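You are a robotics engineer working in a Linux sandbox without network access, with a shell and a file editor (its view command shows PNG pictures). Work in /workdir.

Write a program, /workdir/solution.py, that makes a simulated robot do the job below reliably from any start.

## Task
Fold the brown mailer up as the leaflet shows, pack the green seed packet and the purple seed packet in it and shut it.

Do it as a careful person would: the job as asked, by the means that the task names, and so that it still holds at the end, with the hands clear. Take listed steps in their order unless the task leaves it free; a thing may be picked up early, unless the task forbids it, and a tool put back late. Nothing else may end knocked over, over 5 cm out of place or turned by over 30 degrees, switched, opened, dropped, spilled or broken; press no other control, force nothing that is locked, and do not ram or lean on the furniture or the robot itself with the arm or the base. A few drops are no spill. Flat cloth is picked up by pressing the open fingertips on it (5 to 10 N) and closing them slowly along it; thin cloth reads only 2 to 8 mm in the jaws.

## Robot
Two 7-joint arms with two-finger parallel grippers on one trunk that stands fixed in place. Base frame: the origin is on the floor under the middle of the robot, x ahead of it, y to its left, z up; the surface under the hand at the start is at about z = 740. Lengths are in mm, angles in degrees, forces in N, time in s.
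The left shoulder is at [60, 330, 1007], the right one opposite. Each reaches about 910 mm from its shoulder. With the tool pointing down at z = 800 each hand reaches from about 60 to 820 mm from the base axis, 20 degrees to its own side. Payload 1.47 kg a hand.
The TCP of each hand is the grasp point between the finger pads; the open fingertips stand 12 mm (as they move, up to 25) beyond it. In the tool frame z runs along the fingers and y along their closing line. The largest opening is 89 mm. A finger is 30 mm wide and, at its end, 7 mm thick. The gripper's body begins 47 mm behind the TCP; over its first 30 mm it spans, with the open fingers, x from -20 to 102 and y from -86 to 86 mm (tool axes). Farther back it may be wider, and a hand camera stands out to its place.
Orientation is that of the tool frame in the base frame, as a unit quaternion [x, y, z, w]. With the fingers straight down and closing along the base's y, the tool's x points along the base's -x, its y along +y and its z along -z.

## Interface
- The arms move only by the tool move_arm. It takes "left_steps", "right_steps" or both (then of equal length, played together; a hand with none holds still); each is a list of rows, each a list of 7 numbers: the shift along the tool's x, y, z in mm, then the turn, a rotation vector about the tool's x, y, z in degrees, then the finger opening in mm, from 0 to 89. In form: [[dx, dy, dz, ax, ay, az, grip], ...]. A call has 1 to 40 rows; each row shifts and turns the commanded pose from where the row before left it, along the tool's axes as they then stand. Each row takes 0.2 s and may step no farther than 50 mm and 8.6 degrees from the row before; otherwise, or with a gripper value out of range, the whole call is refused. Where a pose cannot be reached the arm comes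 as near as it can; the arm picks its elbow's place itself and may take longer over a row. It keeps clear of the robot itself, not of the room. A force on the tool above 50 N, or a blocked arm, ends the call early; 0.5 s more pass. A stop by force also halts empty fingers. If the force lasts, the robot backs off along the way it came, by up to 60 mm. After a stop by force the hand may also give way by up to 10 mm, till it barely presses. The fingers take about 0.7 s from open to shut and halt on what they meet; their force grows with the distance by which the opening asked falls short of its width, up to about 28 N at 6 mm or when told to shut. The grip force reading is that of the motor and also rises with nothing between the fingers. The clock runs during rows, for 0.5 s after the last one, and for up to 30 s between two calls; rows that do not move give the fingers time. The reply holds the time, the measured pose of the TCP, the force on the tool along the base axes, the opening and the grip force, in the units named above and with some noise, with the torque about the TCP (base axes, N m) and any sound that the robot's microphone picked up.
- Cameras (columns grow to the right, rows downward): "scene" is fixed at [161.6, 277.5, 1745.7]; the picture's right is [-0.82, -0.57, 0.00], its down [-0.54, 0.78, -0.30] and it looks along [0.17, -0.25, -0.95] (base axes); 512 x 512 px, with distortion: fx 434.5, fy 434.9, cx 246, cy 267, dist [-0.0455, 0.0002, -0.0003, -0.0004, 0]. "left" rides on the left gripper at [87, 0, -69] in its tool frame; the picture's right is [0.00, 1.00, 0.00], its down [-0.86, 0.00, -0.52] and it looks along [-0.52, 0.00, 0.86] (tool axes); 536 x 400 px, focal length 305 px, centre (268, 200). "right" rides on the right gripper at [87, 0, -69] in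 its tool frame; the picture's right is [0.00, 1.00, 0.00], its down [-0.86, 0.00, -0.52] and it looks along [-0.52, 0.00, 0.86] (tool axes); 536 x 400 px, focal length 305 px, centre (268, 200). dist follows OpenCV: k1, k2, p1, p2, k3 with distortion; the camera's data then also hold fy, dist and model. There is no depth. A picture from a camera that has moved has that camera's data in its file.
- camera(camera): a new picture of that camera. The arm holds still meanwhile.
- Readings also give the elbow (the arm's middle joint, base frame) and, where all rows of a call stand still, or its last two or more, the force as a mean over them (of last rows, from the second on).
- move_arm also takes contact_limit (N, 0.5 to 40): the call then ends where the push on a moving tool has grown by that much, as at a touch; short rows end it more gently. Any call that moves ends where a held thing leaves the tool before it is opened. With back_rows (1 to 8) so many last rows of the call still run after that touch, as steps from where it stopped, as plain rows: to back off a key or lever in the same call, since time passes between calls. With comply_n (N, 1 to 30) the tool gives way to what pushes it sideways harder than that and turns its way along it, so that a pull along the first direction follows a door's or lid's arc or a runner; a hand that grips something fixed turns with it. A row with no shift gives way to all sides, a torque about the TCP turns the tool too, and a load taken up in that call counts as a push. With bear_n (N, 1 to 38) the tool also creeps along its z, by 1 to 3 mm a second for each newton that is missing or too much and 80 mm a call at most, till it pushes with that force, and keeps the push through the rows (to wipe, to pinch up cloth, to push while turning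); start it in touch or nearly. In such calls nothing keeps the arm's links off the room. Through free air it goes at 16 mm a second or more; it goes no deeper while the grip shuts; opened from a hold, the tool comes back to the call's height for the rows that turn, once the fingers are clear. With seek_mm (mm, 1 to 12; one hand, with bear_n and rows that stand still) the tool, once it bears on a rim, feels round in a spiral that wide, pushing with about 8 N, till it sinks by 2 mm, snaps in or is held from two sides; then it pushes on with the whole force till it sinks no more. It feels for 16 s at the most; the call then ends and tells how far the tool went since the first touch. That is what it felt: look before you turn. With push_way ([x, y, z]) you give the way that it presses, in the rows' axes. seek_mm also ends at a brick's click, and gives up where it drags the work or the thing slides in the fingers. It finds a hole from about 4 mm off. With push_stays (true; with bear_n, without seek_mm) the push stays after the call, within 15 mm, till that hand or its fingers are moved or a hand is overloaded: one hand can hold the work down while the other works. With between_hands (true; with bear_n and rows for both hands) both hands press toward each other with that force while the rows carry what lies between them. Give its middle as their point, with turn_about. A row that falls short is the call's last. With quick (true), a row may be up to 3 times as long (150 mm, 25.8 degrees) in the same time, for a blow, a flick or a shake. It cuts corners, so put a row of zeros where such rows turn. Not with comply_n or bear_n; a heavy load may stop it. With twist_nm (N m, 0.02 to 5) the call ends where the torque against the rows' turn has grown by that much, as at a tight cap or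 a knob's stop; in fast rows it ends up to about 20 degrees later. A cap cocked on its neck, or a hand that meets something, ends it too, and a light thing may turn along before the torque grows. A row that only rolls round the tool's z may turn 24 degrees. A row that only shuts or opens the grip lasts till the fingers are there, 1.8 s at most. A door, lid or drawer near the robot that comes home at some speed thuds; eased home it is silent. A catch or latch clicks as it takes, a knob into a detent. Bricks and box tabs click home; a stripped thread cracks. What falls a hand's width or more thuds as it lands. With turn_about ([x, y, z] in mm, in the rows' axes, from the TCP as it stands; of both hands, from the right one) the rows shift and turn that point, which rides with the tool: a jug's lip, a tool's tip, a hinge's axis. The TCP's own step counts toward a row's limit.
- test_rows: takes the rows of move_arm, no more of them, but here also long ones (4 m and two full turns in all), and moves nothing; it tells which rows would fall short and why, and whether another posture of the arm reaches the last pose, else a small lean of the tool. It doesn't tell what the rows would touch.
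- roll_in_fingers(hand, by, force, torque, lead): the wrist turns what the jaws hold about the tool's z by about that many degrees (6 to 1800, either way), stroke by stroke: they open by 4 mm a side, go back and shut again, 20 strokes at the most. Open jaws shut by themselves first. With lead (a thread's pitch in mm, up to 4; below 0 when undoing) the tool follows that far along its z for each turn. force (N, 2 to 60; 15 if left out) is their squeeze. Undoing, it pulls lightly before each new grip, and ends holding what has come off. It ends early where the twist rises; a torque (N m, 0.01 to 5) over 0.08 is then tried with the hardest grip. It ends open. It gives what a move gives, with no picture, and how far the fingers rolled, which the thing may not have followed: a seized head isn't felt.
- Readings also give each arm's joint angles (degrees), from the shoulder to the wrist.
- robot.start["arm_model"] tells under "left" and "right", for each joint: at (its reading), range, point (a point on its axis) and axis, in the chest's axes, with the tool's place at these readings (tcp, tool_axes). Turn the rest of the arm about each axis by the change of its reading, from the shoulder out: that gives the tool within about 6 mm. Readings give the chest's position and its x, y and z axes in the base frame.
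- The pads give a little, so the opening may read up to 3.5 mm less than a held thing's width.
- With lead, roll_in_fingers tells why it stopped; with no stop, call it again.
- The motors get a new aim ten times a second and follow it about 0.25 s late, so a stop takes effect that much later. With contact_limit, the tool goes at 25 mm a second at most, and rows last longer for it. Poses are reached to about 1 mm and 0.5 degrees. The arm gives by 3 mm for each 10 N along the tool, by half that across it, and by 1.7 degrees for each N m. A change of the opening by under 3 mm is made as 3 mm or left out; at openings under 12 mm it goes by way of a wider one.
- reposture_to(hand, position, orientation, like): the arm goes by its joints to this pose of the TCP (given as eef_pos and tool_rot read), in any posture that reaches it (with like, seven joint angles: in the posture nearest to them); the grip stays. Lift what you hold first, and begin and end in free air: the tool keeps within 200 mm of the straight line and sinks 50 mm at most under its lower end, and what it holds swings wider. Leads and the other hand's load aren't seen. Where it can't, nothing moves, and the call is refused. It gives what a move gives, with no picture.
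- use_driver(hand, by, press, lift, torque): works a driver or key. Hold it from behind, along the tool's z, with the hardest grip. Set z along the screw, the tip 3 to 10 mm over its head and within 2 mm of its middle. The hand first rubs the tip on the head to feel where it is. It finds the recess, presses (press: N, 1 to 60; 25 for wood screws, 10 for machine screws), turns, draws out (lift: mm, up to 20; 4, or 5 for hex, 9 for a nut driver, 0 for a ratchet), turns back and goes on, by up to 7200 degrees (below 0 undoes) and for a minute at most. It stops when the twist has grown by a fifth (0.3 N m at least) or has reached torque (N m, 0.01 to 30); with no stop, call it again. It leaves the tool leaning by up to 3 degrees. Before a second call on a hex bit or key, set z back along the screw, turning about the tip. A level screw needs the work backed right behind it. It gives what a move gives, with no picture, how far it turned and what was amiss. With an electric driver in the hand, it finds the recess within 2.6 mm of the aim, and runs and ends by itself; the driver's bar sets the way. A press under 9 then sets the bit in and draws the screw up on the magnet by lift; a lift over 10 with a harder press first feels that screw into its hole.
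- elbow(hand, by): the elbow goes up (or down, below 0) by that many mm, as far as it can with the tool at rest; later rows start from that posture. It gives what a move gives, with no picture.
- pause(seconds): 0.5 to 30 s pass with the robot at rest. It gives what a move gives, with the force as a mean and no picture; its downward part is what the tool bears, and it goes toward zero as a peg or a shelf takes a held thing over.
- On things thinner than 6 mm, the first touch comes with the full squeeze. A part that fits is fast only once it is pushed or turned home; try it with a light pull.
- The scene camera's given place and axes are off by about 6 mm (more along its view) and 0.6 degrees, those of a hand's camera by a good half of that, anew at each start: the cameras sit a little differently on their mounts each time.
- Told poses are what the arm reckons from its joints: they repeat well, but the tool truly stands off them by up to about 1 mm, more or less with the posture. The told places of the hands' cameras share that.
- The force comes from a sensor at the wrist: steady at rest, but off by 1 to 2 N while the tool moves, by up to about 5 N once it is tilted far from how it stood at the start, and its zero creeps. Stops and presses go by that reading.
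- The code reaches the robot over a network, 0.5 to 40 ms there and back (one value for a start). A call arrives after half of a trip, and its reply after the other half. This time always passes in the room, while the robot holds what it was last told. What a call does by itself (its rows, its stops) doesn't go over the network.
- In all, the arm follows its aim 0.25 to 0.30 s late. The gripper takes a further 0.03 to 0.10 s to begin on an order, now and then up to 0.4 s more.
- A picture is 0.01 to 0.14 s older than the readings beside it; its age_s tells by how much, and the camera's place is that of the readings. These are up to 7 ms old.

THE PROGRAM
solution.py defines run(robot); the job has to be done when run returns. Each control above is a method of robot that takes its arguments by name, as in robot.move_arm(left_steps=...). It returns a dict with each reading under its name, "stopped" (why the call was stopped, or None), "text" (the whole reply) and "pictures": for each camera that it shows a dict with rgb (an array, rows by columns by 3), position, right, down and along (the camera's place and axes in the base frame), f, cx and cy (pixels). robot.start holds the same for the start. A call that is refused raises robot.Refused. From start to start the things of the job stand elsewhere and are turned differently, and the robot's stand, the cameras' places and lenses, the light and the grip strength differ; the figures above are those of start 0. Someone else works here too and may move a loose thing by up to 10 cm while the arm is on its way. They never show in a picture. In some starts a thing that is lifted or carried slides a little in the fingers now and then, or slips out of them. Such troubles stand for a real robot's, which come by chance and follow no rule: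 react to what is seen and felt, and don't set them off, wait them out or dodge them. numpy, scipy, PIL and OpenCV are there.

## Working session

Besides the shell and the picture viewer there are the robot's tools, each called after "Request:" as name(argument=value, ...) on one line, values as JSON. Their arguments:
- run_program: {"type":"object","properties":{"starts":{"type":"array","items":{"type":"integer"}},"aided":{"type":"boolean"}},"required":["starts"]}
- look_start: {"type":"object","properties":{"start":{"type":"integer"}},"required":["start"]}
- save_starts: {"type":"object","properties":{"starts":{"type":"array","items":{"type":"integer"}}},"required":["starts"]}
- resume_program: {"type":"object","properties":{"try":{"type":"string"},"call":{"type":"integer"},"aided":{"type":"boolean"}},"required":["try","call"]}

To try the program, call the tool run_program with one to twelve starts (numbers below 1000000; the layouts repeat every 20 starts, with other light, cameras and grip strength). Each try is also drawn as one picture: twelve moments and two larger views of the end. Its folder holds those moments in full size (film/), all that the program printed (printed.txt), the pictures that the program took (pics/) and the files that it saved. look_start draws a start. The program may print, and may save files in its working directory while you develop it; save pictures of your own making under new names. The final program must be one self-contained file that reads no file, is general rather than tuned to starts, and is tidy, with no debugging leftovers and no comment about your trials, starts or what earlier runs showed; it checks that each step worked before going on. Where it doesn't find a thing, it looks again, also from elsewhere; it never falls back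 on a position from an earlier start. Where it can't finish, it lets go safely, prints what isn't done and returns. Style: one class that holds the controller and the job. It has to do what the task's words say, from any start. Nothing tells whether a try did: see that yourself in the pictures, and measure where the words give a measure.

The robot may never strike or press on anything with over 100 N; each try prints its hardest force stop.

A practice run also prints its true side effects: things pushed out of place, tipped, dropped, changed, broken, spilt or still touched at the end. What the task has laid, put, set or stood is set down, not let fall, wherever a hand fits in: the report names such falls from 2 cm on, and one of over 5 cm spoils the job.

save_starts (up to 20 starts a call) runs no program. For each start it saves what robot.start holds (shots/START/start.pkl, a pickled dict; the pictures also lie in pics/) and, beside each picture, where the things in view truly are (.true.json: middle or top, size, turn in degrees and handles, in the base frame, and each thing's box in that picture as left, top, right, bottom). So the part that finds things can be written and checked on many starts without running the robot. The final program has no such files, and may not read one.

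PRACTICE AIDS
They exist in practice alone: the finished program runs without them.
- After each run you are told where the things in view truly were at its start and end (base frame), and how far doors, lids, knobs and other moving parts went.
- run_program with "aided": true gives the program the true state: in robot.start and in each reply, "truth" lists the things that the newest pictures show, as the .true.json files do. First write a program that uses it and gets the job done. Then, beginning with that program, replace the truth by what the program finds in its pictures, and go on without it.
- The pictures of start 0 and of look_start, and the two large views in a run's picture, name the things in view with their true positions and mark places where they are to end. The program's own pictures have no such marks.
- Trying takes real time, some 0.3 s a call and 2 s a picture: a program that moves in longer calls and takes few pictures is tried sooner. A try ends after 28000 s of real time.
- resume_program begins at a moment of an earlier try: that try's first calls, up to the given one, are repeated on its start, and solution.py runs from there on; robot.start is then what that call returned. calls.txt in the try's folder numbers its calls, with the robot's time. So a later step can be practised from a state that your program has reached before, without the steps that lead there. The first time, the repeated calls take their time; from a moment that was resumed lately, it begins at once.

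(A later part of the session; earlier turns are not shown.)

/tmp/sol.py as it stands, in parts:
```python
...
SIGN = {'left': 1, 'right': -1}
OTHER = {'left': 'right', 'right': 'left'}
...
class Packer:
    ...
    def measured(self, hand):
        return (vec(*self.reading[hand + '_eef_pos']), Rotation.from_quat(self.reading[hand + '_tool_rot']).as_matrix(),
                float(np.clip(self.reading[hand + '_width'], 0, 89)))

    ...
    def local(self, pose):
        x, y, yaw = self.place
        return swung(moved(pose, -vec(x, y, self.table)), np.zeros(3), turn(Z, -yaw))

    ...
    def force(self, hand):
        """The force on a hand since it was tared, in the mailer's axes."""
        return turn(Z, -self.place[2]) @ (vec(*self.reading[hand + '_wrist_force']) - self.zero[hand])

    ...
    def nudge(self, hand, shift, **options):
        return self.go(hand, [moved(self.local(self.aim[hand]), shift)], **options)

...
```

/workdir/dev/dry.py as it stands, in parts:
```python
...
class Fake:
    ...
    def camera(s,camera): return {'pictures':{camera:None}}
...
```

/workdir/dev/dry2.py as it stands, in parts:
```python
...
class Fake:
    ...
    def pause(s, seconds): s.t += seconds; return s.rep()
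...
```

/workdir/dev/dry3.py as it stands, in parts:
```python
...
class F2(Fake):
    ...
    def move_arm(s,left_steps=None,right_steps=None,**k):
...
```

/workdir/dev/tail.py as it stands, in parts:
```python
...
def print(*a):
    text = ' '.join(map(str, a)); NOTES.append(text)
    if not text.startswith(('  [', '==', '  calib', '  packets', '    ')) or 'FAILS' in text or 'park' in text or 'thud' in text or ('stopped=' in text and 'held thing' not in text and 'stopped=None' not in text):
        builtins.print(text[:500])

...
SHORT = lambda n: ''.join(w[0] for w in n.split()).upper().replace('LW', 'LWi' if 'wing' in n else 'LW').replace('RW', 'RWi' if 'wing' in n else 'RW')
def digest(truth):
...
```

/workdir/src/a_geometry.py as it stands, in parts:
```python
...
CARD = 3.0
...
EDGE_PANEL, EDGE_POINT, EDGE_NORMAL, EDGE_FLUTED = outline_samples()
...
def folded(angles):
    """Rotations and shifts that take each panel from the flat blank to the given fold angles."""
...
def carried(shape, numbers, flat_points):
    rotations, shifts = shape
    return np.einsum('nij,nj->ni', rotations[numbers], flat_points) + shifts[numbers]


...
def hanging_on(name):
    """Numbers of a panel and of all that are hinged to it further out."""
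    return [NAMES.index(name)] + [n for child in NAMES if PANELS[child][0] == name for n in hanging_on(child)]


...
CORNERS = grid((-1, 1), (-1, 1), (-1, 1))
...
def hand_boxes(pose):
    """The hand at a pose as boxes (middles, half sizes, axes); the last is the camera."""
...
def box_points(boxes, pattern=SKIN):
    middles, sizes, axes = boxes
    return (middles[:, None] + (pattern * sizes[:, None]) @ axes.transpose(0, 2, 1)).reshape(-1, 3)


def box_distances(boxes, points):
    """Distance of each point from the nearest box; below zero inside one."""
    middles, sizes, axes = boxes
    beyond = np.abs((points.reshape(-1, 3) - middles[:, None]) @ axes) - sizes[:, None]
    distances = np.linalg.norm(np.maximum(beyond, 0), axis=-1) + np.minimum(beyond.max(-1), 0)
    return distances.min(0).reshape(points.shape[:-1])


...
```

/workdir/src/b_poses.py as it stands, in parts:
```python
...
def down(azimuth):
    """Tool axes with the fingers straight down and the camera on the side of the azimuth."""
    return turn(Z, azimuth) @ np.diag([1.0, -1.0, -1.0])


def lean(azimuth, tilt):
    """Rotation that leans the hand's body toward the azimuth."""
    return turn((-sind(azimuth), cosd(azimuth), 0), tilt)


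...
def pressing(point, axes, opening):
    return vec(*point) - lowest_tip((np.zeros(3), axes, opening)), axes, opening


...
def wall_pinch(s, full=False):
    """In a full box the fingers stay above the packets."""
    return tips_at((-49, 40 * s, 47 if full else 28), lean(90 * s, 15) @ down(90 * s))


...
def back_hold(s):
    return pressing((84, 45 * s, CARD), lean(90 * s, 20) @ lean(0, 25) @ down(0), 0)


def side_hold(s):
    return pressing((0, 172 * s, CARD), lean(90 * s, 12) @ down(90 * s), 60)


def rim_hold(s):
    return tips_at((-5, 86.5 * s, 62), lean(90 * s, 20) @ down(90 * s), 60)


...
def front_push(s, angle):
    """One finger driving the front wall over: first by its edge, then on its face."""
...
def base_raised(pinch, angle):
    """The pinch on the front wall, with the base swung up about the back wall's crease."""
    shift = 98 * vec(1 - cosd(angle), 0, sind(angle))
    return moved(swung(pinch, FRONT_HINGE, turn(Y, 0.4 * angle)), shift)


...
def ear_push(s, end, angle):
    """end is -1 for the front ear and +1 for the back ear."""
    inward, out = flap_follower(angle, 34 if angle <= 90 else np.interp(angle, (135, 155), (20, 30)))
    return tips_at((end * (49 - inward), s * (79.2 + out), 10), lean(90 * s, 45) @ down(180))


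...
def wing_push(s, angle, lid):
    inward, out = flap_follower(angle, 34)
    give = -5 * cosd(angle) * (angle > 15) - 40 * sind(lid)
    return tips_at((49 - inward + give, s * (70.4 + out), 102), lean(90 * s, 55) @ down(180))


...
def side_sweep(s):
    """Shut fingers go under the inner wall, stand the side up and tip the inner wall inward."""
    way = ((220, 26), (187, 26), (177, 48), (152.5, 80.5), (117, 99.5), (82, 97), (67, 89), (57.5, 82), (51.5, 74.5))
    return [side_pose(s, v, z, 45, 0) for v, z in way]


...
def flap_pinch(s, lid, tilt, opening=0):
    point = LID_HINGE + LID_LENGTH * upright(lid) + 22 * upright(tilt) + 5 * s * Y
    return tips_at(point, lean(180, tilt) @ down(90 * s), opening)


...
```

```bash
cd /workdir; sed -n 36,60p runs/059_start101/calls.txt | cut -c1-250; sed -n 15,34p runs/059_start101/log.txt | cut -c1-170; grep -n "496\|49[0-5] " runs/059_start108/log.txt | cut -c1-200 | tail -12; cat runs/059_start101/printed.txt | tail -8 | cut -c1-300
```

```text
36 55.7 s camera
37 56.9 s move_arm
38 58.5 s move_arm
39 59.2 s move_arm
40 60.0 s move_arm
41 60.7 s move_arm
42 61.5 s move_arm
43 61.6 s test_rows
44 66.4 s move_arm
45 67.8 s reposture_to
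46 67.8 s camera
47 69.4 s move_arm
48 70.4 s move_arm
49 71.1 s move_arm
50 72.0 s move_arm
51 72.8 s move_arm
52 73.7 s move_arm
53 74.5 s move_arm
54 75.2 s move_arm
55 77.4 s move_arm
56 79.3 s move_arm
57 79.4 s test_rows
58 83.9 s move_arm
59 84.0 s test_rows
60 88.5 s move_arm
31 46s <module><_run_code<_run_module_as_main l [ 329.   420.5 1069.2] w0.0 F[ 0.1 -0.1  0.3] | r [428.7  11.3 966.3] w0.0 F[-0.3  0.2 -0.6]  
33 51s withdraw<travel<hover<hold l [ 329.   420.5 1069.2] w0.0 F[0.1 0.1 0.2] | r [ 327.7 -419.4 1069.8] w0.0 F[-0.1 -0.1 -0.2]  
35 56s travel<hover<hold<fold_front l [388.9  50.5 817.1] w88.9 F[ 0.   0.3 -0.1] | r [ 327.7 -419.5 1069.8] w0.0 F[-0.1 -0.2  0.1]  
37 57s hold<fold_front l [387.5  51.5 776.7] w88.9 F[-0.1 -0.1  0.2] | r [ 327.7 -419.5 1069.8] w0.0 F[-0.2  0.   0. ]  
38 58s hold<fold_front l [387.5  51.1 764.2] w88.9 F[-0.3  0.1  0.4] | r [ 327.7 -419.4 1069.9] w0.0 F[-0.2 -0.1 -0.1] stopped in row 5 (left hand): the force on the tool
39 59s bear<hold l [388.2  50.7 762.1] w88.9 F[-2.2  0.8  5.5] | r [ 327.5 -419.4 1069.9] w0.0 F[-0.2 -0.2 -0.1]  
40 60s bear<hold l [388.2  50.7 761.7] w88.9 F[-4.7  2.  14. ] | r [ 327.4 -419.4 1070. ] w0.0 F[-0.3 -0.2 -0.2]  
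41 61s bear<hold l [388.1  50.4 761.3] w89.1 F[-5.7  2.5 21.5] | r [ 327.3 -419.4 1070. ] w0.0 F[-0.1 -0.2 -0.1]  
42 62s bear<hold l [388.   50.4 761.2] w89.1 F[-4.   2.  22.8] | r [ 327.3 -419.4 1070. ] w0.0 F[-0.1 -0.3 -0.2]  
44 66s travel<fold_front l [388.1  50.3 761.2] w89.1 F[-4.1  1.8 22.8] | r [273.   42.1 824.1] w88.9 F[0.2 0.  0.4]  
45 68s straighten<travel<fold_front l [388.1  50.3 761.2] w89.1 F[-4.1  1.8 22.7] | r [273.   41.7 823.9] w88.9 F[-0.2  0.  -0.3]  
47 69s lift_edge<<genexpr><fold_front l [388.1  50.3 761.2] w89.1 F[-3.9  1.7 22.7] | r [273.6  43.3 759. ] w88.9 F[ 0.3  0.1 -0.2]  
48 70s lift_edge<<genexpr> l [388.1  50.3 761.2] w89.1 F[-4.   1.6 22.8] | r [273.4  42.9 754.3] w88.9 F[-0.1 -1.2  3.6]  
49 71s bear<lift_edge l [388.1  50.3 761.2] w89.1 F[-3.8  1.9 22.6] | r [273.3  42.9 754.2] w89.1 F[ 0.  -1.1  3.2]  
50 72s lift_edge<<genexpr> l [388.1  50.3 761.2] w89.1 F[-3.8  1.7 22.8] | r [278.9  42.3 754.2] w88.9 F[-1.6  0.2  2.7]  
51 73s lift_edge<<genexpr> l [388.1  50.3 761.2] w89.1 F[-3.8  1.6 22.5] | r [279.6  42.4 754.1] w88.9 F[-3.9 -0.1  3. ]  
52 74s lift_edge<<genexpr> l [388.4  50.2 761.2] w89.1 F[-3.3  1.5 22.5] | r [279.9  42.2 754.2] w89.1 F[-6.8  0.2  2.4]  
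53 74s lift_edge<<genexpr> l [388.6  50.2 761.2] w89.1 F[-2.5  1.3 21.7] | r [280.2  42.5 754.2] w89.1 F[-8.9  0.3  3.8]  
54 75s lift_edge<<genexpr> l [390.   50.8 761.8] w88.9 F[-0.1 -0.1  2.3] | r [280.6  42.7 754.3] w88.9 F[-0.2  0.3  0.3] stopped in row 1 (left hand): the force on the to
55 77s back_off<back_off l [390.1  50.8 761.7] w88.9 F[-0.1  0.6  1.9] | r [279.   42.1 839. ] w88.9 F[ 0.   0.  -0.1]  
218:292 496s bear<bring l [ 329.7  420.7 1069.5] w0.0 F[-0.2  0.1 -0.4] | r [480.6 180.7 791.2] w2.8 F[-1.1  0.   4.2]  
376:490 842s drag_tab_down<fold_side l [346.6 195.9 791. ] w2.8 F[ 0.3 -8.2  3.9] | r [360.4  83.9 791.7] w58.3 F[-0.3 10.1 13.4]  
377:491 842s drag_tab_down<fold_side l [346.6 195.9 791. ] w3.1 F[ 0.7 -7.7  3. ] | r [360.6  84.2 788.8] w57.7 F[-0.9  7.7 14.3]  
378:492 843s drag_tab_down<fold_side l [346.4 197.4 790.8] w3.1 F[-0.5 -4.   4.3] | r [360.7  86.  788.8] w57.7 F[ 0.2  3.7 -1.3]  
379:493 844s set_grip<drag_tab_down<fold_side l [346.4 197.5 790.8] w3.1 F[-0.3 -3.7  4.3] | r [360.8  86.1 788.8] w57.7 F[ 0.1  3.6 -1.3]  
380:494 846s drag_tab_down<fold_side l [348.2 194.1 796.2] w3.1 F[ -2.5 -11.   14.6] | r [358.3  88.1 847.2] w57.4 F[  2.2  12.  -13.7]  
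381:496 848s travel<look<drag_tab_down<fold_side l [344.2 199.6 790.2] w3.1 F[0.5 0.2 0.2] | r [361.2  87.2 986.8] w0.0 F[-0.2  1.   0.8] stopped in row 6 (left hand): the force on the tool passed its
  [54] lift_edge<<genexpr>: stopped=stopped in row 1 (left hand): the force on the tool passed its limit at 50 N (the readings are from after the stop); the commanded pose is now the measured one  
fold the front wall up: stopped in row 1 (left hand): the force on the tool passed its limit at 50 N (the readings are from after the stop); the commanded pose is now the measured one
fold the front wall up: the front wall stands at 33 degrees only
fold the front wall up: there is no room on the table for this step
fold the front wall up: there is no room on the table for this step
fold the front wall up: 35 is not a number from 0.5 to 30
too many failures
```

View /workdir/runs/059_start101/film/10_195s.png

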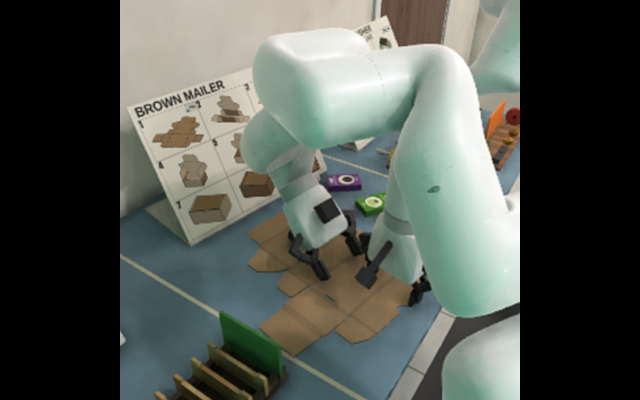

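```bash
cd /workdir; cat > dev/x3.py <<'E'
def exp(c, hand='right', step=0.3):
    holder = OTHER[hand]
    c.duty = {hand: None, holder: 'press'}
    c.zero = {h: np.zeros(3) for h in SIGN}
    for k in range(14):
        try:
            c.nudge(hand, step * X)
        except RuntimeError as e:
            print(e); print(c.reading['text'])
        c.robot.camera(camera=hand); t = digest(c.robot.truth)
        print(k, c.force(hand), c.force(holder), c.local(c.measured(holder))[0], t['place'], t.get('tilt'), {SHORT(n): a for n, a in t['angles'].items() if abs(a) > 0.2})
E
python dev/mk3.py 059_start101 53 x3
```

```text
(no output)
```

Request:
resume_program(try="059_start101", call=53, aided=true)

```text
start 101: the program ran to its end; ended at 85 s after 28 calls; force stops 1, the hardest at 50 N; side effects: seed box is still touched; seed box front is still touched; picture: runs/060_start101/film.png
truly, at the start (base frame, mm): brown mailer middle [348.0, 59.0, 741.0], turned -101.0 degrees; seed packet middle [435.0, -174.0, 749.0], turned 148.0 degrees; brown mailer inside top [352.0, 58.0, 743.0], turned -101.0 degrees; seed packet middle [543.0, -213.0, 749.0], turned -51.0 degrees; brown mailer left back ear middle [443.0, 139.0, 741.0], turned to 0.0 degrees (shut 90.0, open 0.0); brown mailer left lid wing middle [519.0, 117.0, 741.0], turned to 0.0 degrees (shut 90.0, open 0.0); brown mailer back wall middle [426.0, 44.0, 741.0], turned to -0.0 degrees (shut 90.0, open 0.0); brown mailer left outer wall middle [369.0, 166.0, 741.0], turned to -0.0 degrees (shut 90.0, open 0.0); brown mailer lid middle [503.0, 29.0, 741.0], turned to -0.0 degrees (shut 90.0, open 0.0); brown mailer left wall top middle [375.0, 199.0, 741.0], turned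 to -0.0 degrees (shut 90.0, open 0.0); divider middle [395.0, 311.0, 789.0], turned 0.0 degrees; brown mailer left inner wall middle [381.0, 232.0, 741.0], turned to -0.0 degrees (shut 90.0, open 0.0); brown mailer tuck flap middle [576.0, 15.0, 741.0], turned to -0.0 degrees (shut 90.0, open 0.0); brown mailer left front ear middle [290.0, 168.0, 741.0], turned to -0.0 degrees (shut 90.0, open 0.0); brown mailer right back ear middle [407.0, -50.0, 741.0], turned to 0.0 degrees (shut 90.0, open 0.0); brown mailer right lid wing middle [486.0, -58.0, 741.0], turned to 0.0 degrees (shut 90.0, open 0.0)
truly, at the end (base frame, mm): brown mailer middle [354.0, 57.0, 741.0], turned -101.0 degrees; seed packet middle [435.0, -174.0, 749.0], turned 148.0 degrees; brown mailer inside top [358.0, 56.0, 743.0], turned -101.0 degrees; seed packet middle [543.0, -213.0, 749.0], turned -51.0 degrees; brown mailer front wall middle [276.0, 72.0, 742.0], turned to 0.0 degrees (shut 90.0, open 0.0); brown mailer back wall middle [432.0, 42.0, 742.0], turned to 0.0 degrees (shut 90.0, open 0.0); brown mailer right front ear middle [260.0, -23.0, 742.0], turned to 0.1 degrees (shut 90.0, open 0.0); brown mailer right outer wall middle [334.0, -50.0, 742.0], turned to 0.1 degrees (shut 90.0, open 0.0); brown mailer right back ear middle [413.0, -52.0, 742.0], turned to 0.2 degrees (shut 90.0, open 0.0); brown mailer left back ear middle [448.0, 137.0, 742.0], turned to 0.0 degrees (shut 90.0, open 0.0); brown mailer left outer wall middle [374.0, 164.0, 742.0], turned to 0.1 degrees (shut 90.0, open 0.0); brown mailer lid middle [509.0, 28.0, 742.0], turned to -0.0 degrees (shut 90.0, open 0.0); brown mailer left front ear middle [295.0, 166.0, 742.0], turned to 0.0 degrees (shut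 90.0, open 0.0); brown mailer right wall top middle [328.0, -83.0, 742.0], turned to -0.0 degrees (shut 90.0, open 0.0); brown mailer left wall top middle [380.0, 197.0, 742.0], turned to -0.0 degrees (shut 90.0, open 0.0); brown mailer right lid wing middle [492.0, -60.0, 742.0], turned to 0.1 degrees (shut 90.0, open 0.0)
truly, parts that move: brown mailer left back ear turns from 90 (shut) to 0 (open) degrees: 0 at the start, 0 to 0 on the way, 0 at the end; brown mailer left lid wing turns from 90 (shut) to 0 (open) degrees: 0 at the start, 0 to 0 on the way, 0 at the end; brown mailer back wall turns from 90 (shut) to 0 (open) degrees: -0 at the start, -0 to -0 on the way, 0 at the end; brown mailer left outer wall turns from 90 (shut) to 0 (open) degrees: -0 at the start, -0 to 0.2 on the way, 0.1 at the end; brown mailer lid turns from 90 (shut) to 0 (open) degrees: -0 at the start, -0 to -0 on the way, -0 at the end; brown mailer left wall top turns from 90 (shut) to 0 (open) degrees: -0 at the start, -0 to -0 on the way, -0 at the end; brown mailer left inner wall turns from 90 (shut) to 0 (open) degrees: -0 at the start, -0 to -0 on the way, -0 at the end; brown mailer tuck flap turns from 90 (shut) to 0 (open) degrees: -0 at the start, -0 to -0 on the way, -0 at the end
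== 1 exp call 53 t=0 cpu=0
  [54] exp<step: stopped=stopped in row 1 (left hand): the force on the tool passed its limit at 50 N (the readings are from after the stop); the commanded pose is now the measured one  
stopped in row 1 (left hand): the force on the tool passed its limit at 50 N (the readings are from after the stop); the commanded pose is now the measured one
time_s: 75.4
left_eef_pos: [389.4, 50.5, 762.1]
left_tool_rot: [0.925, -0.083, -0.37, -0.033]
left_wrist_force: [0.4, 0.4, 2.2]
left_wrist_torque: [-0.04, -0.02, 0.03]
left_width: 88.9
left_finger_force: 0.1
left_joint angles: [43.9, 43.8, -14.7, 93.3, 23.1, 87.6, 8.8]
left_elbow: [242.2, 173.1, 1183.0]
right_eef_pos: [281.4, 41.4, 754.0]
right_tool_rot: [0.77, 0.638, 0.012, 0.014]
right_wrist_force: [0.3, 0.0, 0.5]
right_wrist_torque: [-0.03, 0.03, 0.0]
right_width: 88.9
right_finger_force: 0.6
right_joint angles: [57.0, 16.4, 2.5, 137.4, -6.1, 25.6, -14.4]
right_elbow: [131.1, -217.1, 1273.0]
right joints allow a turn about the tool's z of: [240.0, -200.0]
chest position: [0.0, 0.2, 1006.9]
chest axes: [[1.0, 0.0, -0.0001], [0.0, 1.0, 0.0], [0.0001, 0.0, 1.0]]
stops so far: 1, the hardest at 50 N
stopped in row 1 (left hand): the force on the tool passed its limit at 50 N (the readings are from after the stop); the commanded pose is now the measured one
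0 [0.3 0.1 0.5] [0.3 0.5 2.2] [41.3 -0.2 22.1] [352.  58. -11.] 0 {}
1 [-0.3 -0.2  0.4] [0.6 0.7 1.7] [41.1 -0.4 22.1] [352.  57. -11.] 0 {}
2 [-0.4  0.1  0.1] [0.6 0.5 1.7] [41.1 -0.4 22.1] [352.  57. -11.] 0 {}
3 [-0.2  0.1  0.3] [0.3 0.4 2. ] [41.  -0.5 22.1] [352.  57. -11.] 0 {}
4 [-0.6 -0.1  0. ] [0.8 0.3 1.5] [41.2 -0.6 22.2] [352.  57. -11.] 0 {}
5 [-0.3 -0.2 -0.1] [ 0.5 -0.1  1.7] [41.2 -0.6 22.1] [352.  57. -11.] 0 {}
6 [-0.3  0.1  0.2] [0.2 0.  1.7] [41.2 -0.6 22.1] [352.  57. -11.] 0 {}
7 [-1.5  0.1 -0.1] [0.4 0.2 1.5] [41.2 -0.7 22.2] [353.  57. -11.] 0 {}
8 [-0.1  0.3 -0.2] [ 0.7 -0.3  1.5] [41.2 -0.7 22.2] [353.  57. -11.] 0 {}
9 [-0.3  0.1 -0.1] [ 0.5 -0.2  1.7] [41.2 -0.7 22.2] [353.  57. -11.] 0 {}
10 [-1.2 -0.5  0. ] [ 0.5 -0.   1.4] [41.2 -0.6 22.2] [353.  57. -11.] 0 {}
11 [-1.1 -0.   0. ] [0.7 0.  1.4] [41.2 -0.6 22.2] [353.  57. -10.] 0 {}
12 [-1.2 -0.1  0. ] [ 0.6 -0.1  1.6] [41.2 -0.6 22.2] [354.  57. -11.] 0 {}
13 [-1.1  0.1 -0.2] [0.6 0.2 1.6] [41.2 -0.6 22.2] [354.  57. -11.] 0 {}
GAVE UP
```

```bash
cd /workdir; grep -h "passed its limit" runs/010_start7/printed.txt runs/026_start7/printed.txt runs/027_start7/printed.txt | cut -c1-200; cat > dev/x3.py <<'E'
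def exp(c, hand='right', step=0.3):
    holder = OTHER[hand]
    c.duty = {hand: None, holder: 'press'}
    c.zero = {h: np.zeros(3) for h in SIGN}
    for k in range(6):
        r = c.robot.pause(seconds=0.5)
        print(k, r['left_wrist_force'], r['left_wrist_torque'], r['right_wrist_force'], r['left_eef_pos'], r['left_width'], r['left_finger_force'], r['stopped'])
    for k in range(3):
        r = c.robot.move_arm(right_steps=[[0,0,0,0,0,0,89]])
        print(k, r['left_wrist_force'], r['left_wrist_torque'], r['right_wrist_force'], r['left_eef_pos'], r['stopped'])
E
python dev/mk3.py 059_start101 53 x3
```

```text
80s r tip[  6.5 -24.5  49.5] e[-11.4   5.1  18.9] 3.7 F[-4.4 -2.3  4.7] w50.9 stopped in row 27 (right hand): the force on the tool passed its limit at 53 N (the readin
281s l tip[ -0.1 155.9  49.4] e[ 7.6 14.8 16. ] F[0.3 1.6 1.2] w31.2 stopped in row 4 (left hand): the force on the tool passed its limit a
282s l tip[  1.9 159.1  49. ] e[ 9.3 13.9 15.7] F[ 0.8  0.6 -0.5] w0.0 stopped in row 3 (left hand): the force on the tool passed its limit a
272s l tip[ -0.9 254.8  68.3] e[10.1 20.4 53.3] F[ 1.5  7.7 24.5] w12.2 stopped in row 7 (left hand): the force on the tool passed its limit a
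276s l tip[ -3.6 238.8  73.5] e[ 7.3 42.8 58.2] F[ -2.2  -7.3 -21.5] w12.9 stopped in row 5 (left hand): the force on the tool passed its limit a
277s l tip[ -2.4 216.   70.1] e[ 8.3 29.9 37. ] F[ -1.5  -5.6 -20.6] w11.8 stopped in row 4 (left hand): the force on the tool passed its limit a
277s r tip[-49.5 -48.4  30.7] e[-0.9 -4.   2.3] F[-0.8 -0.3  3.8] w2.7 stopped in row 4 (left hand): the force on the tool passed its limit a
```

Request:
resume_program(try="059_start101", call=53)

```text
start 101: the program ran to its end; ended at 83 s after 9 calls; force stops 0; side effects: seed box is still touched; seed box front is still touched; seed box lid is still touched; picture: runs/061_start101/film.png
truly, at the start (base frame, mm): brown mailer middle [348.0, 59.0, 741.0], turned -101.0 degrees; seed packet middle [435.0, -174.0, 749.0], turned 148.0 degrees; brown mailer inside top [352.0, 58.0, 743.0], turned -101.0 degrees; seed packet middle [543.0, -213.0, 749.0], turned -51.0 degrees; brown mailer left back ear middle [443.0, 139.0, 741.0], turned to 0.0 degrees (shut 90.0, open 0.0); brown mailer left lid wing middle [519.0, 117.0, 741.0], turned to 0.0 degrees (shut 90.0, open 0.0); brown mailer back wall middle [426.0, 44.0, 741.0], turned to -0.0 degrees (shut 90.0, open 0.0); brown mailer left outer wall middle [369.0, 166.0, 741.0], turned to -0.0 degrees (shut 90.0, open 0.0); brown mailer lid middle [503.0, 29.0, 741.0], turned to -0.0 degrees (shut 90.0, open 0.0); brown mailer left wall top middle [375.0, 199.0, 741.0], turned to -0.0 degrees (shut 90.0, open 0.0); divider middle [395.0, 311.0, 789.0], turned 0.0 degrees; brown mailer left inner wall middle [381.0, 232.0, 741.0], turned to -0.0 degrees (shut 90.0, open 0.0); brown mailer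 tuck flap middle [576.0, 15.0, 741.0], turned to -0.0 degrees (shut 90.0, open 0.0); brown mailer left front ear middle [290.0, 168.0, 741.0], turned to -0.0 degrees (shut 90.0, open 0.0); brown mailer right back ear middle [407.0, -50.0, 741.0], turned to 0.0 degrees (shut 90.0, open 0.0); brown mailer right lid wing middle [486.0, -58.0, 741.0], turned to 0.0 degrees (shut 90.0, open 0.0)
truly, at the end (base frame, mm): brown mailer middle [350.0, 58.0, 741.0], turned -101.0 degrees; seed packet middle [435.0, -174.0, 749.0], turned 148.0 degrees; brown mailer inside top [354.0, 57.0, 743.0], turned -101.0 degrees; seed packet middle [543.0, -213.0, 749.0], turned -51.0 degrees; brown mailer front wall middle [273.0, 73.0, 742.0], turned to -0.0 degrees (shut 90.0, open 0.0); brown mailer back wall middle [429.0, 43.0, 741.0], turned to 0.0 degrees (shut 90.0, open 0.0); brown mailer right front ear middle [256.0, -22.0, 742.0], turned to 0.0 degrees (shut 90.0, open 0.0); brown mailer right outer wall middle [330.0, -49.0, 742.0], turned to 0.0 degrees (shut 90.0, open 0.0); brown mailer right back ear middle [409.0, -51.0, 741.0], turned to 0.0 degrees (shut 90.0, open 0.0); brown mailer left back ear middle [445.0, 138.0, 741.0], turned to 0.0 degrees (shut 90.0, open 0.0); brown mailer left outer wall middle [371.0, 165.0, 742.0], turned to 0.0 degrees (shut 90.0, open 0.0); brown mailer lid middle [505.0, 29.0, 741.0], turned to -0.0 degrees (shut 90.0, open 0.0); brown mailer left front ear middle [292.0, 167.0, 742.0], turned to 0.0 degrees (shut 90.0, open 0.0); brown mailer right wall top middle [324.0, -82.0, 742.0], turned to -0.0 degrees (shut 90.0, open 0.0); brown mailer left lid wing middle [521.0, 116.0, 742.0], turned to 0.0 degrees (shut 90.0, open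 0.0); brown mailer left wall top middle [377.0, 198.0, 742.0], turned to -0.0 degrees (shut 90.0, open 0.0)
truly, parts that move: brown mailer left back ear turns from 90 (shut) to 0 (open) degrees: 0 at the start, 0 to 0 on the way, 0 at the end; brown mailer left lid wing turns from 90 (shut) to 0 (open) degrees: 0 at the start, 0 to 0 on the way, 0 at the end; brown mailer back wall turns from 90 (shut) to 0 (open) degrees: -0 at the start, -0 to -0 on the way, 0 at the end; brown mailer left outer wall turns from 90 (shut) to 0 (open) degrees: -0 at the start, -0 to -0 on the way, 0 at the end; brown mailer lid turns from 90 (shut) to 0 (open) degrees: -0 at the start, -0 to -0 on the way, -0 at the end; brown mailer left wall top turns from 90 (shut) to 0 (open) degrees: -0 at the start, -0 to -0 on the way, -0 at the end; brown mailer left inner wall turns from 90 (shut) to 0 (open) degrees: -0 at the start, -0 to -0 on the way, -0 at the end; brown mailer tuck flap turns from 90 (shut) to 0 (open) degrees: -0 at the start, -0 to -0 on the way, -0 at the end
== 1 exp call 53 t=0 cpu=0
0 [-2.6, 1.2, 21.8] [0.08, -0.54, 0.06] [-8.7, 0.3, 3.9] [388.6, 50.3, 761.4] 89.1 0.3 None
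1 [-2.2, 1.1, 21.6] [0.08, -0.49, 0.06] [-8.6, 0.5, 3.8] [388.7, 50.3, 761.4] 89.1 0.1 None
2 [-2.2, 1.2, 21.7] [0.07, -0.52, 0.08] [-8.5, 0.4, 3.8] [388.7, 50.3, 761.4] 89.1 0.6 None
3 [-2.1, 1.2, 21.5] [0.06, -0.52, 0.07] [-8.7, 0.1, 3.7] [388.8, 50.3, 761.4] 89.1 0.2 None
4 [-1.9, 1.0, 21.5] [0.08, -0.5, 0.06] [-8.3, 0.2, 3.7] [388.8, 50.2, 761.4] 89.1 0.5 None
5 [-2.1, 1.0, 21.4] [0.08, -0.52, 0.06] [-8.2, 0.3, 3.8] [388.9, 50.2, 761.4] 89.1 0.5 None
0 [-2.1, 1.3, 21.5] [0.05, -0.54, 0.09] [-8.4, 0.3, 3.5] [388.9, 50.2, 761.4] None
1 [-2.0, 0.9, 21.4] [0.09, -0.52, 0.04] [-8.1, 0.3, 3.6] [389.0, 50.2, 761.4] None
2 [-1.7, 0.9, 21.2] [0.08, -0.49, 0.05] [-8.2, 0.3, 3.6] [389.0, 50.2, 761.4] None
GAVE UP
```

```bash
cd /workdir; cat > /tmp/t1.py <<'E'
exec(open('/workdir/src/a_geometry.py').read()+open('/workdir/src/b_poses.py').read())
np.set_printoptions(precision=1,suppress=True)
for tilt in (45,42,40,38,35,30):
    H=pressing((42,0,CARD),lean(0,tilt)@down(0),89)
    c=box_points(hand_boxes(H),CORNERS)[-8:]
    d=[min(box_distances(hand_boxes(H),box_points(hand_boxes(front_push(-1,a)))).min(),box_distances(hand_boxes(front_push(-1,a)),box_points(hand_boxes(H))).min()) for a in (15,60,69,90,120,140,157)]
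    w=[box_distances(hand_boxes(H),carried(folded({'front wall':a}),EDGE_PANEL,EDGE_POINT)[np.isin(EDGE_PANEL,hanging_on('front wall'))]).min() for a in (120,140,160)]
    print(tilt,'camera low',c[c[:,2].argmin()],'hands',np.array(d),'wall',np.array(w))
for name,P in dict(back_hold=back_hold(1),side_hold=side_hold(1),rim=rim_hold(1),ear=ear_push(1,1,90),sweep=side_sweep(1)[0],wing=wing_push(1,90,0),pinch=wall_pinch(1),raised=base_raised(wall_pinch(1),100),flap=flap_pinch(1,-90,30)).items():
    c=box_points(hand_boxes(P),CORNERS).reshape(-1,8,3); print(name,c[...,2].min(1))
E
python /tmp/t1.py
```

```text
45 camera low [150.6  15.    1.1] hands [68.7 56.9 53.8 56.5 34.8 21.1 17.2] wall [48.9 28.1 13.3]
42 camera low [150.5  15.    6.8] hands [67.7 56.8 53.5 53.1 28.8 15.1 12.7] wall [48.7 27.9 12. ]
40 camera low [150.3  15.   10.6] hands [67.2 55.9 49.8 49.1 24.8 11.1  9.6] wall [48.7 27.8 11.3]
38 camera low [150.   15.   14.3] hands [66.6 52.1 46.3 45.2 20.9  7.2  6.4] wall [48.6 27.8 10.6]
35 camera low [149.3  15.   20. ] hands [65.9 46.7 41.4 39.4 15.5  1.7  1.4] wall [48.4 27.7  9.8]
30 camera low [147.4  15.   29.3] hands [60.8 38.5 32.9 30.6  7.3 -6.5 -5. ] wall [47.6 27.   9. ]
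back_hold [  2.5   7.2  33.2  36.5  38.9  40.3   4.5  11.3  42.7  44.6  63.   70.6
  42.7  79.  105.9 131.   75.4  43.2]
side_hold [  2.9  10.7  41.2  44.3  59.9  72.3   2.9  10.7  41.2  44.3  59.9  72.3
  66.4 109.  110.6 165.3  98.5  69.2]
rim [ 56.7  64.2  93.6  96.7 112.6 124.6  56.7  64.2  93.6  96.7 112.6 124.6
 115.8 155.7 167.1 209.5 139.8 109.3]
ear [ 10.   15.7  47.5  44.1  66.1  79.    5.8   7.2  27.7  29.8  14.9  14.9
  25.   58.3  71.  106.3  86.5  61.4]
sweep [ 23.9  29.5  61.4  58.   80.   92.9  19.6  21.1  41.6  43.6  28.8  28.8
  38.9  72.1  84.9 120.2 100.4  75.3]
wing [102.  106.6 133.4 130.4 153.5 167.8  97.1  96.8 108.3 114.4  93.9  93.2
 101.9 129.4 147.3 170.8 162.6 140. ]
pinch [ 24.   31.7  61.8  65.8  79.3  81.8  24.   31.7  61.8  65.8  79.3  81.8
  89.3 131.  136.3 186.5 118.4  88.6]
raised [115.2 121.2 153.2 150.9 173.2 185.3 111.4 113.4 135.3 137.7 126.9 127.1
 133.1 166.3 190.3 215.3 183.7 155.1]
flap [ 78.6  82.5 108.4 111.2 105.6 106.6  81.6  88.5 122.3 122.2 141.3 151.5
 118.3 158.2 162.5 213.5 177.4 150. ]
```

```bash
cd /workdir; sed -n '/== 9/,$p' runs/059_start105/notes.txt | cut -c1-250
```

```text
== 9 fold the first wing call 498 t=828 cpu=25
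  [498] bring [420.3 234.6 -13.1] -> [430. 100.  10.] by ['left']
  [503] l sees q=0.71 at [417.9 237.1 -12.8] err [-2.1  0.1  0.2] 
  [516] r sees q=0.81 at [429.1  97.7   9.6] err [-0.9 -3.3 -0.4] 
  [530] l sees q=0.71 at [423.5 101.5   8.4] err [-5.5  0.5 -0.6] FW=97/90
  [538] l sees q=0.69 at [425.8 101.9   9.8] err [-4.2 -0.1  0.8] FW=97/90 L=0/-1
== 10 shut the lid call 539 t=906 cpu=32
  [554] r sees q=0.60 at [422.3  97.1   9.7] err [-8.7 -4.9  0.7] LW=85/90 FW=97/90 BW=86/90
  [562] r sees q=0.70 at [422.7  95.6   7.7] err [-8.3 -5.4 -0.3] LW=85/90 FW=97/90 L=0/-1 RWi=90/88
  [573] r sees q=0.73 at [422.2  96.5   6.7] err [-7.8 -3.5 -0.3] LW=85/90 FW=96/90 BW=84/91 L=-33/-39 F=66/66
  [581] r sees q=0.74 at [421.8 102.3   6.8] err [-8.2  2.3 -0.2] LW=85/90 L=40/30 F=64/66 FW=96/90 BW=83/91 RWi=84/88
  [595] let_go<shut: stopped=stopped in row 3 (left hand): the held thing left the tool; the commanded pose is now the measured one  
  [601] r sees q=0.66 at [419.4 100.6   5.6] err [-8.6  1.6 -0.4] F=89/41 L=60/50 RWi=84/88 RW=80/90 RFE=95/89 FW=97/91 BW=83/91
shut the lid: the lid stands at 60 degrees only
     check:1443 < shut:1865 [601]
  [604] r sees q=0.62 at [420.6  96.2   5.6] err [-7.4 -2.8 -0.4] F=89/41 L=58/50 RWi=84/88 RW=84/90 RFE=95/89 FW=97/91 BW=84/91
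  [607] r sees q=0.79 at [421.1  95.3   5.5] err [-6.9 -3.7 -0.5] F=32/41 L=60/50 RWi=84/88 RW=84/90 RFE=95/89 FW=96/91 BW=84/91
  [610] l sees q=0.61 at [429.5  97.9   5.7] err [ 1.5 -1.1 -0.3] F=32/41 RWi=84/88
  [613] l sees q=0.68 at [430.   97.7   5.6] err [ 2.  -1.3 -0.4] F=32/41 RWi=84/88
  [622] r sees q=0.79 at [429.6  95.6   5.3] err [ 1.6 -3.4 -0.7] F=31/41 RWi=84/88
  [630] r sees q=0.64 at [426.5  96.6   5.4] err [-2.5 -2.4 -0.6] L=30/39 F=30/41 RWi=120/90
shut the lid: the fingers missed the flap
     crease_flap:1875 < shut:1856 [635]
  [637] back_off<back_off: stopped=stopped in row 4 (left hand): the held thing left the tool; the commanded pose is now the measured one  
  [644] r sees q=0.67 at [421.5 102.7   5.4] err [-8.5  3.7 -0.6] F=30/53 L=51/43 RWi=120/90 RW=77/90 RFE=103/89 FW=97/90 BW=82/90
  [647] r sees q=0.75 at [422.9  95.    5.3] err [-7.1 -4.  -0.7] F=46/53 L=52/43 RWi=120/90 RW=85/90 RFE=105/89 FW=96/90 BW=83/90
  [650] l sees q=0.57 at [432.7  96.8   5.6] err [ 2.7 -2.2 -0.4] F=46/53 L=52/43 RWi=120/90
  [653] l sees q=0.57 at [431.8  97.9   5.3] err [ 1.8 -1.1 -0.7] F=46/53 L=52/43 RWi=120/90
  [663] r sees q=0.79 at [426.5  94.5   5.1] err [-3.5 -4.5  0.1] L=47/43 F=45/53 RWi=120/90
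  [669] crease_flap<shut: stopped=None  ['right hand out of reach, approached as far as the arm can: row 25 (row 25: joint 7 at its end (1 is at the shoulder); short by 5.0 mm and 2.0 degrees)'] [ 11.3  -2.8   4.4 150.2  40.5  30.9  76.5] [   3.8   4
shut the lid: a pose is out of reach
     after_stop:751 < move:736 < move:2063 < go:764 < crease_flap:1877 < shut:1856 [669]
  [671] back_off<back_off: stopped=None  ['right hand out of reach, approached as far as the arm can: row 3 (row 3: joint 7 at its end (1 is at the shoulder); short by 4.0 mm and 0.0 degrees)'] [ 11.3  -2.8   4.4 150.2  40.5  30.8  76.4] [  -7.3   49
backing off: a pose is out of reach
  [672] back_off<back_off: stopped=stopped in row 3 (left hand): the held thing left the tool; the commanded pose is now the measured one  
  [676] test_rows right hand would fall short: row 2 (row 2: joint 7 at its end (1 is at the shoulder); short by 56.0 mm and 1.0 degrees; another po
shut the lid: it found no way there; nothing moved
     _answer:53 < straighten:875 < travel:862 < look:1099 < shut:1845 [680]
  [685] r FAILS q=0.16 at [426.5  94.5   5.1] err [ -5.5 133.5 -35.9] F=45/8 L=47/-36 RWi=120/89 BW=86/90
  [688] r FAILS q=0.14 at [426.5  94.5   5.1] err [ -5.5 133.5 -35.9] F=45/8 L=47/-36 RWi=120/89 BW=86/90
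  [691] r FAILS q=0.00 at [426.5  94.5   5.1] err [ -5.5 133.5 -35.9] F=45/8 L=47/-36 RWi=120/89 BW=86/90
shut the lid: the mailer is not seen as it should be
     look:1102 < shut:1845 [691]
too many failures
```

```bash
cd /workdir; cat runs/059_start108/notes.txt | cut -c1-230
```

```text
== 0 find the mailer call 0 t=0 cpu=0
  calibrated table 740.0 [ 1.4  2.   3.6  0.  -0.3 -0.3] [ 4.3  4.9 -9.5  0.  -0.1 -0. ] q=0.95 at [432.1 211.4   6.7] err [ 1.1 -0.6 -0.3] 
  packets {'green': array([424.2, -55.8, 160.1]), 'purple': array([560.5, -28. ,  41.4])} white {'left': array([1.1, 1.1, 1. ]), 'right': array([0.9, 0.9, 0.9])}
== 1 fold the front wall up call 31 t=45 cpu=2
  [34] l sees q=0.79 at [435.5 210.1   5.9] err [ 4.5 -1.9 -1.1] 
  [44] r sees q=0.96 at [431.5 212.2   6.7] err [-0.5  0.2 -0.3] 
  [65] fold_front: stopped=None  ['right hand out of reach, approached as far as the arm can: row 2 (row 2: the arm would meet the other arm; short by 16.0 mm and 0.0 degrees)'] [ 23.8  45.6 -18.6  91.2  21.5  89.7   3.4] [ 52.8  
fold the front wall up: a pose is out of reach
     after_stop:751 < move:736 < move:2063 < go:764 < nudge:772 < fold_front:1467 [65]
  [66] back_off<back_off: stopped=None  ['right hand out of reach, approached as far as the arm can: row 1 (row 1: the arm would meet the other arm; short by 12.0 mm and 0.0 degrees)'] [ 23.8  45.6 -18.6  91.2  21.5  89.7   3.4] [
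backing off: a pose is out of reach
  [72] r sees q=0.91 at [437.1 211.4   7. ] err [ 2.1 -0.6  0. ] FW=87/88 RFE=0/-13 LFE=0/-13
  [72] bring [437.1 211.4   7. ] -> [400. 205.  20.] by ['left']
  [75] l FAILS q=0.41 at [437.1 211.4   7. ] err [ 2.1 -0.6  0. ] LFE=0/-13 RFE=0/-13
  [80] l sees q=0.90 at [436.2 212.6   7. ] err [ 1.2  0.6 -0. ] LFE=0/-13 RFE=0/-13
  [99] r sees q=0.92 at [403.1 204.6  20. ] err [ 2.1 -0.4 -0. ] LFE=0/-13 RFE=0/-13
  [104] l FAILS q=0.00 at [403.1 204.6  20. ] err [ 3.1 -2.4  1. ] FW=88/82 RFE=0/-13 LFE=0/-13
  [107] l sees q=0.92 at [401.8 207.8  19.2] err [1.8 0.8 0.2] LFE=0/-13 RFE=0/-13
  [119] r sees q=0.61 at [399.5 207.5  19.4] err [-1.5  0.5  0.4] RFE=0/-13 LFE=0/-13
  [132] r sees q=0.92 at [403.5 207.1  19.1] err [ 1.5 -0.9  0.1] FW=89/89 LFE=-14/-19
== 2 fold the back wall up call 136 t=224 cpu=7
  [141] l sees q=0.95 at [402.1 207.8  19.3] err [ 2.1 -0.2  0.3] FW=88/89 BW=0/-0
  [141] bring [402.1 207.8  19.3] -> [415. 205.  10.] by ['left']
  [144] l sees q=0.80 at [399.7 206.6  19.4] err [-0.3 -1.4  0.4] 
  [157] r sees q=0.95 at [418.  203.6   9.9] err [ 1.  -1.4 -0.1] 
  [160] r sees q=0.95 at [418.3 204.1   9.9] err [ 1.3 -0.9 -0.1] 
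  [186] r sees q=0.87 at [417.  204.4   9.9] err [ 1.  -0.6 -0.1] BW=32/31
  [204] l sees q=0.93 at [416.  206.2  10. ] err [ 1.   0.2 -0. ] 
  [216] l sees q=0.93 at [417.2 206.3  10.3] err [2.2 0.3 0.3] BW=88/86
  [236] let_go<fold_back: stopped=stopped in row 3 (right hand): the held thing left the tool; the commanded pose is now the measured one  
== 3 turn the first two ears in call 238 t=371 cpu=11
  [241] r sees q=0.90 at [419.8 204.6  10. ] err [ 0.8 -1.4  0. ] RFE=-20/-19
  [256] r sees q=0.97 at [421.  205.7   9.9] err [ 2.  -1.3 -0.1] RFE=95/95 RBE=93/93
== 4 turn the other two ears in call 257 t=422 cpu=12
  [271] l sees q=0.93 at [422.8 207.2   9.7] err [ 1.8  0.2 -0.3] LFE=-19/-19
  [286] l sees q=0.97 at [423.6 207.5   9.8] err [ 1.6  0.5 -0.2] LFE=93/94 LBE=92/93
== 5 fold the first side call 287 t=485 cpu=14
  [287] bring [423.6 207.5   9.8] -> [490. 250.  40.] by ['right']
  [297] l sees q=0.91 at [491.5 249.   40. ] err [ 1.5  1.  -0. ] 
  [300] l sees q=0.91 at [491.5 248.8  40. ] err [1.5 0.8 0. ] 
  [303] l sees q=0.91 at [491.6 248.8  40. ] err [ 1.6  0.8 -0. ] LFE=94/94 LBE=94/93
  [324] l sees q=0.80 at [492.2 248.5  39.9] err [ 1.2  0.5 -0.1] 
  [351] drag_tab_down<fold_side: stopped=None heard: click 
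  [360] l sees q=0.92 at [491.9 248.9  40.1] err [ 0.9 -0.1  0.1] 
  [371] l sees q=0.93 at [491.5 249.2  40. ] err [0.5 0.2 0. ] 
== 6 fold the second side call 372 t=632 cpu=18
  [372] bring [491.5 249.2  40. ] -> [430. 220. -10.] by ['right']
  [381] l sees q=0.91 at [430.6 221.5 -10. ] err [ 0.6 -0.5  0. ] 
  [397] r sees q=0.93 at [433.5 220.6 -10. ] err [ 0.5 -0.4 -0. ] 
  [400] r sees q=0.93 at [433.7 220.6 -10. ] err [ 0.7 -0.4 -0. ] RFE=96/95 RBE=94/93
  [413] r sees q=0.83 at [434.  221.2 -10.2] err [ 1.  -0.8 -0.2] 
  [438] drag_tab_down<fold_side: stopped=stopped in row 3 (right hand): the held thing left the tool; the commanded pose is now the measured one  
  [444] r sees q=0.69 at [434.1 221.8 -10.1] err [ 1.1 -1.2 -0.1] RIW=90/44
fold the second side: the right side springs open again
     drag_tab_down:1651 < fold_side:1590 [444]
  [451] l sees q=0.88 at [434.  223.1 -10.1] err [ 1.   0.1 -0.1] RIW=62/44
  [451] bring [434.  223.1 -10.1] -> [385. 145. -10.] by ['left']
  [454] l sees q=0.59 at [431.6 222.4 -10.5] err [-1.4 -0.6 -0.5] RIW=62/44
  [467] r sees q=0.82 at [387.  142.8 -10.3] err [ 1.  -1.2 -0.3] RIW=60/44
  [470] r sees q=0.79 at [387.3 142.8 -10.3] err [ 1.3 -1.2 -0.3] RIW=58/44
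  [496] travel<look<drag_tab_down<fold_side: stopped=stopped in row 6 (left hand): the force on the tool passed its limit at 50 N (the readings are from after the stop); the commanded pose is now the measured one  
fold the second side: stopped in row 6 (left hand): the force on the tool passed its limit at 50 N (the readings are from after the stop); the commanded pose is now the measured one
     after_stop:751 < move:736 < move:2063 < travel:861 < look:1099 < drag_tab_down:1648 < fold_side:1590 [496]
  [503] l sees q=0.82 at [380.3 132.2 -20. ] err [ 0.3  1.2 -0. ] 
  [503] bring [380.3 132.2 -20. ] -> [385. 130. -10.] by ['left']
  [506] l sees q=0.61 at [377.7 133.1 -20.3] err [-2.3  2.1 -0.3] RBE=90/83
  [519] r sees q=0.68 at [387.5 127.7 -10.5] err [ 1.5 -1.3 -0.5] 
  [522] r sees q=0.66 at [387.5 128.  -10.6] err [ 1.5 -1.  -0.6] 
  [556] r sees q=0.69 at [387.5 127.5  -9.7] err [ 0.5 -1.5  0.3] 
fold the second side: the right side springs open again
     drag_tab_down:1651 < fold_side:1590 [556]
  [563] l sees q=0.86 at [386.8 129.3  -9.5] err [0.8 0.3 0.5] 
  [566] l sees q=0.77 at [385.6 129.5  -9.7] err [-0.4  0.5  0.3] BW=86/90
  [574] r sees q=0.89 at [389.3 128.2 -10.3] err [ 1.3 -1.8 -0.3] 
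  [577] r sees q=0.89 at [389.6 128.6 -10.5] err [ 1.6 -1.4 -0.5] RFE=90/89 RBE=88/88
  [589] r sees q=0.83 at [390.7 128.6 -10. ] err [ 1.7 -1.4 -1. ] 
  [625] r sees q=0.67 at [390.8 128.3  -9.9] err [ 1.8 -1.7 -0.9] 
fold the second side: the right side springs open again
     drag_tab_down:1651 < fold_side:1590 [625]
too many failures
```

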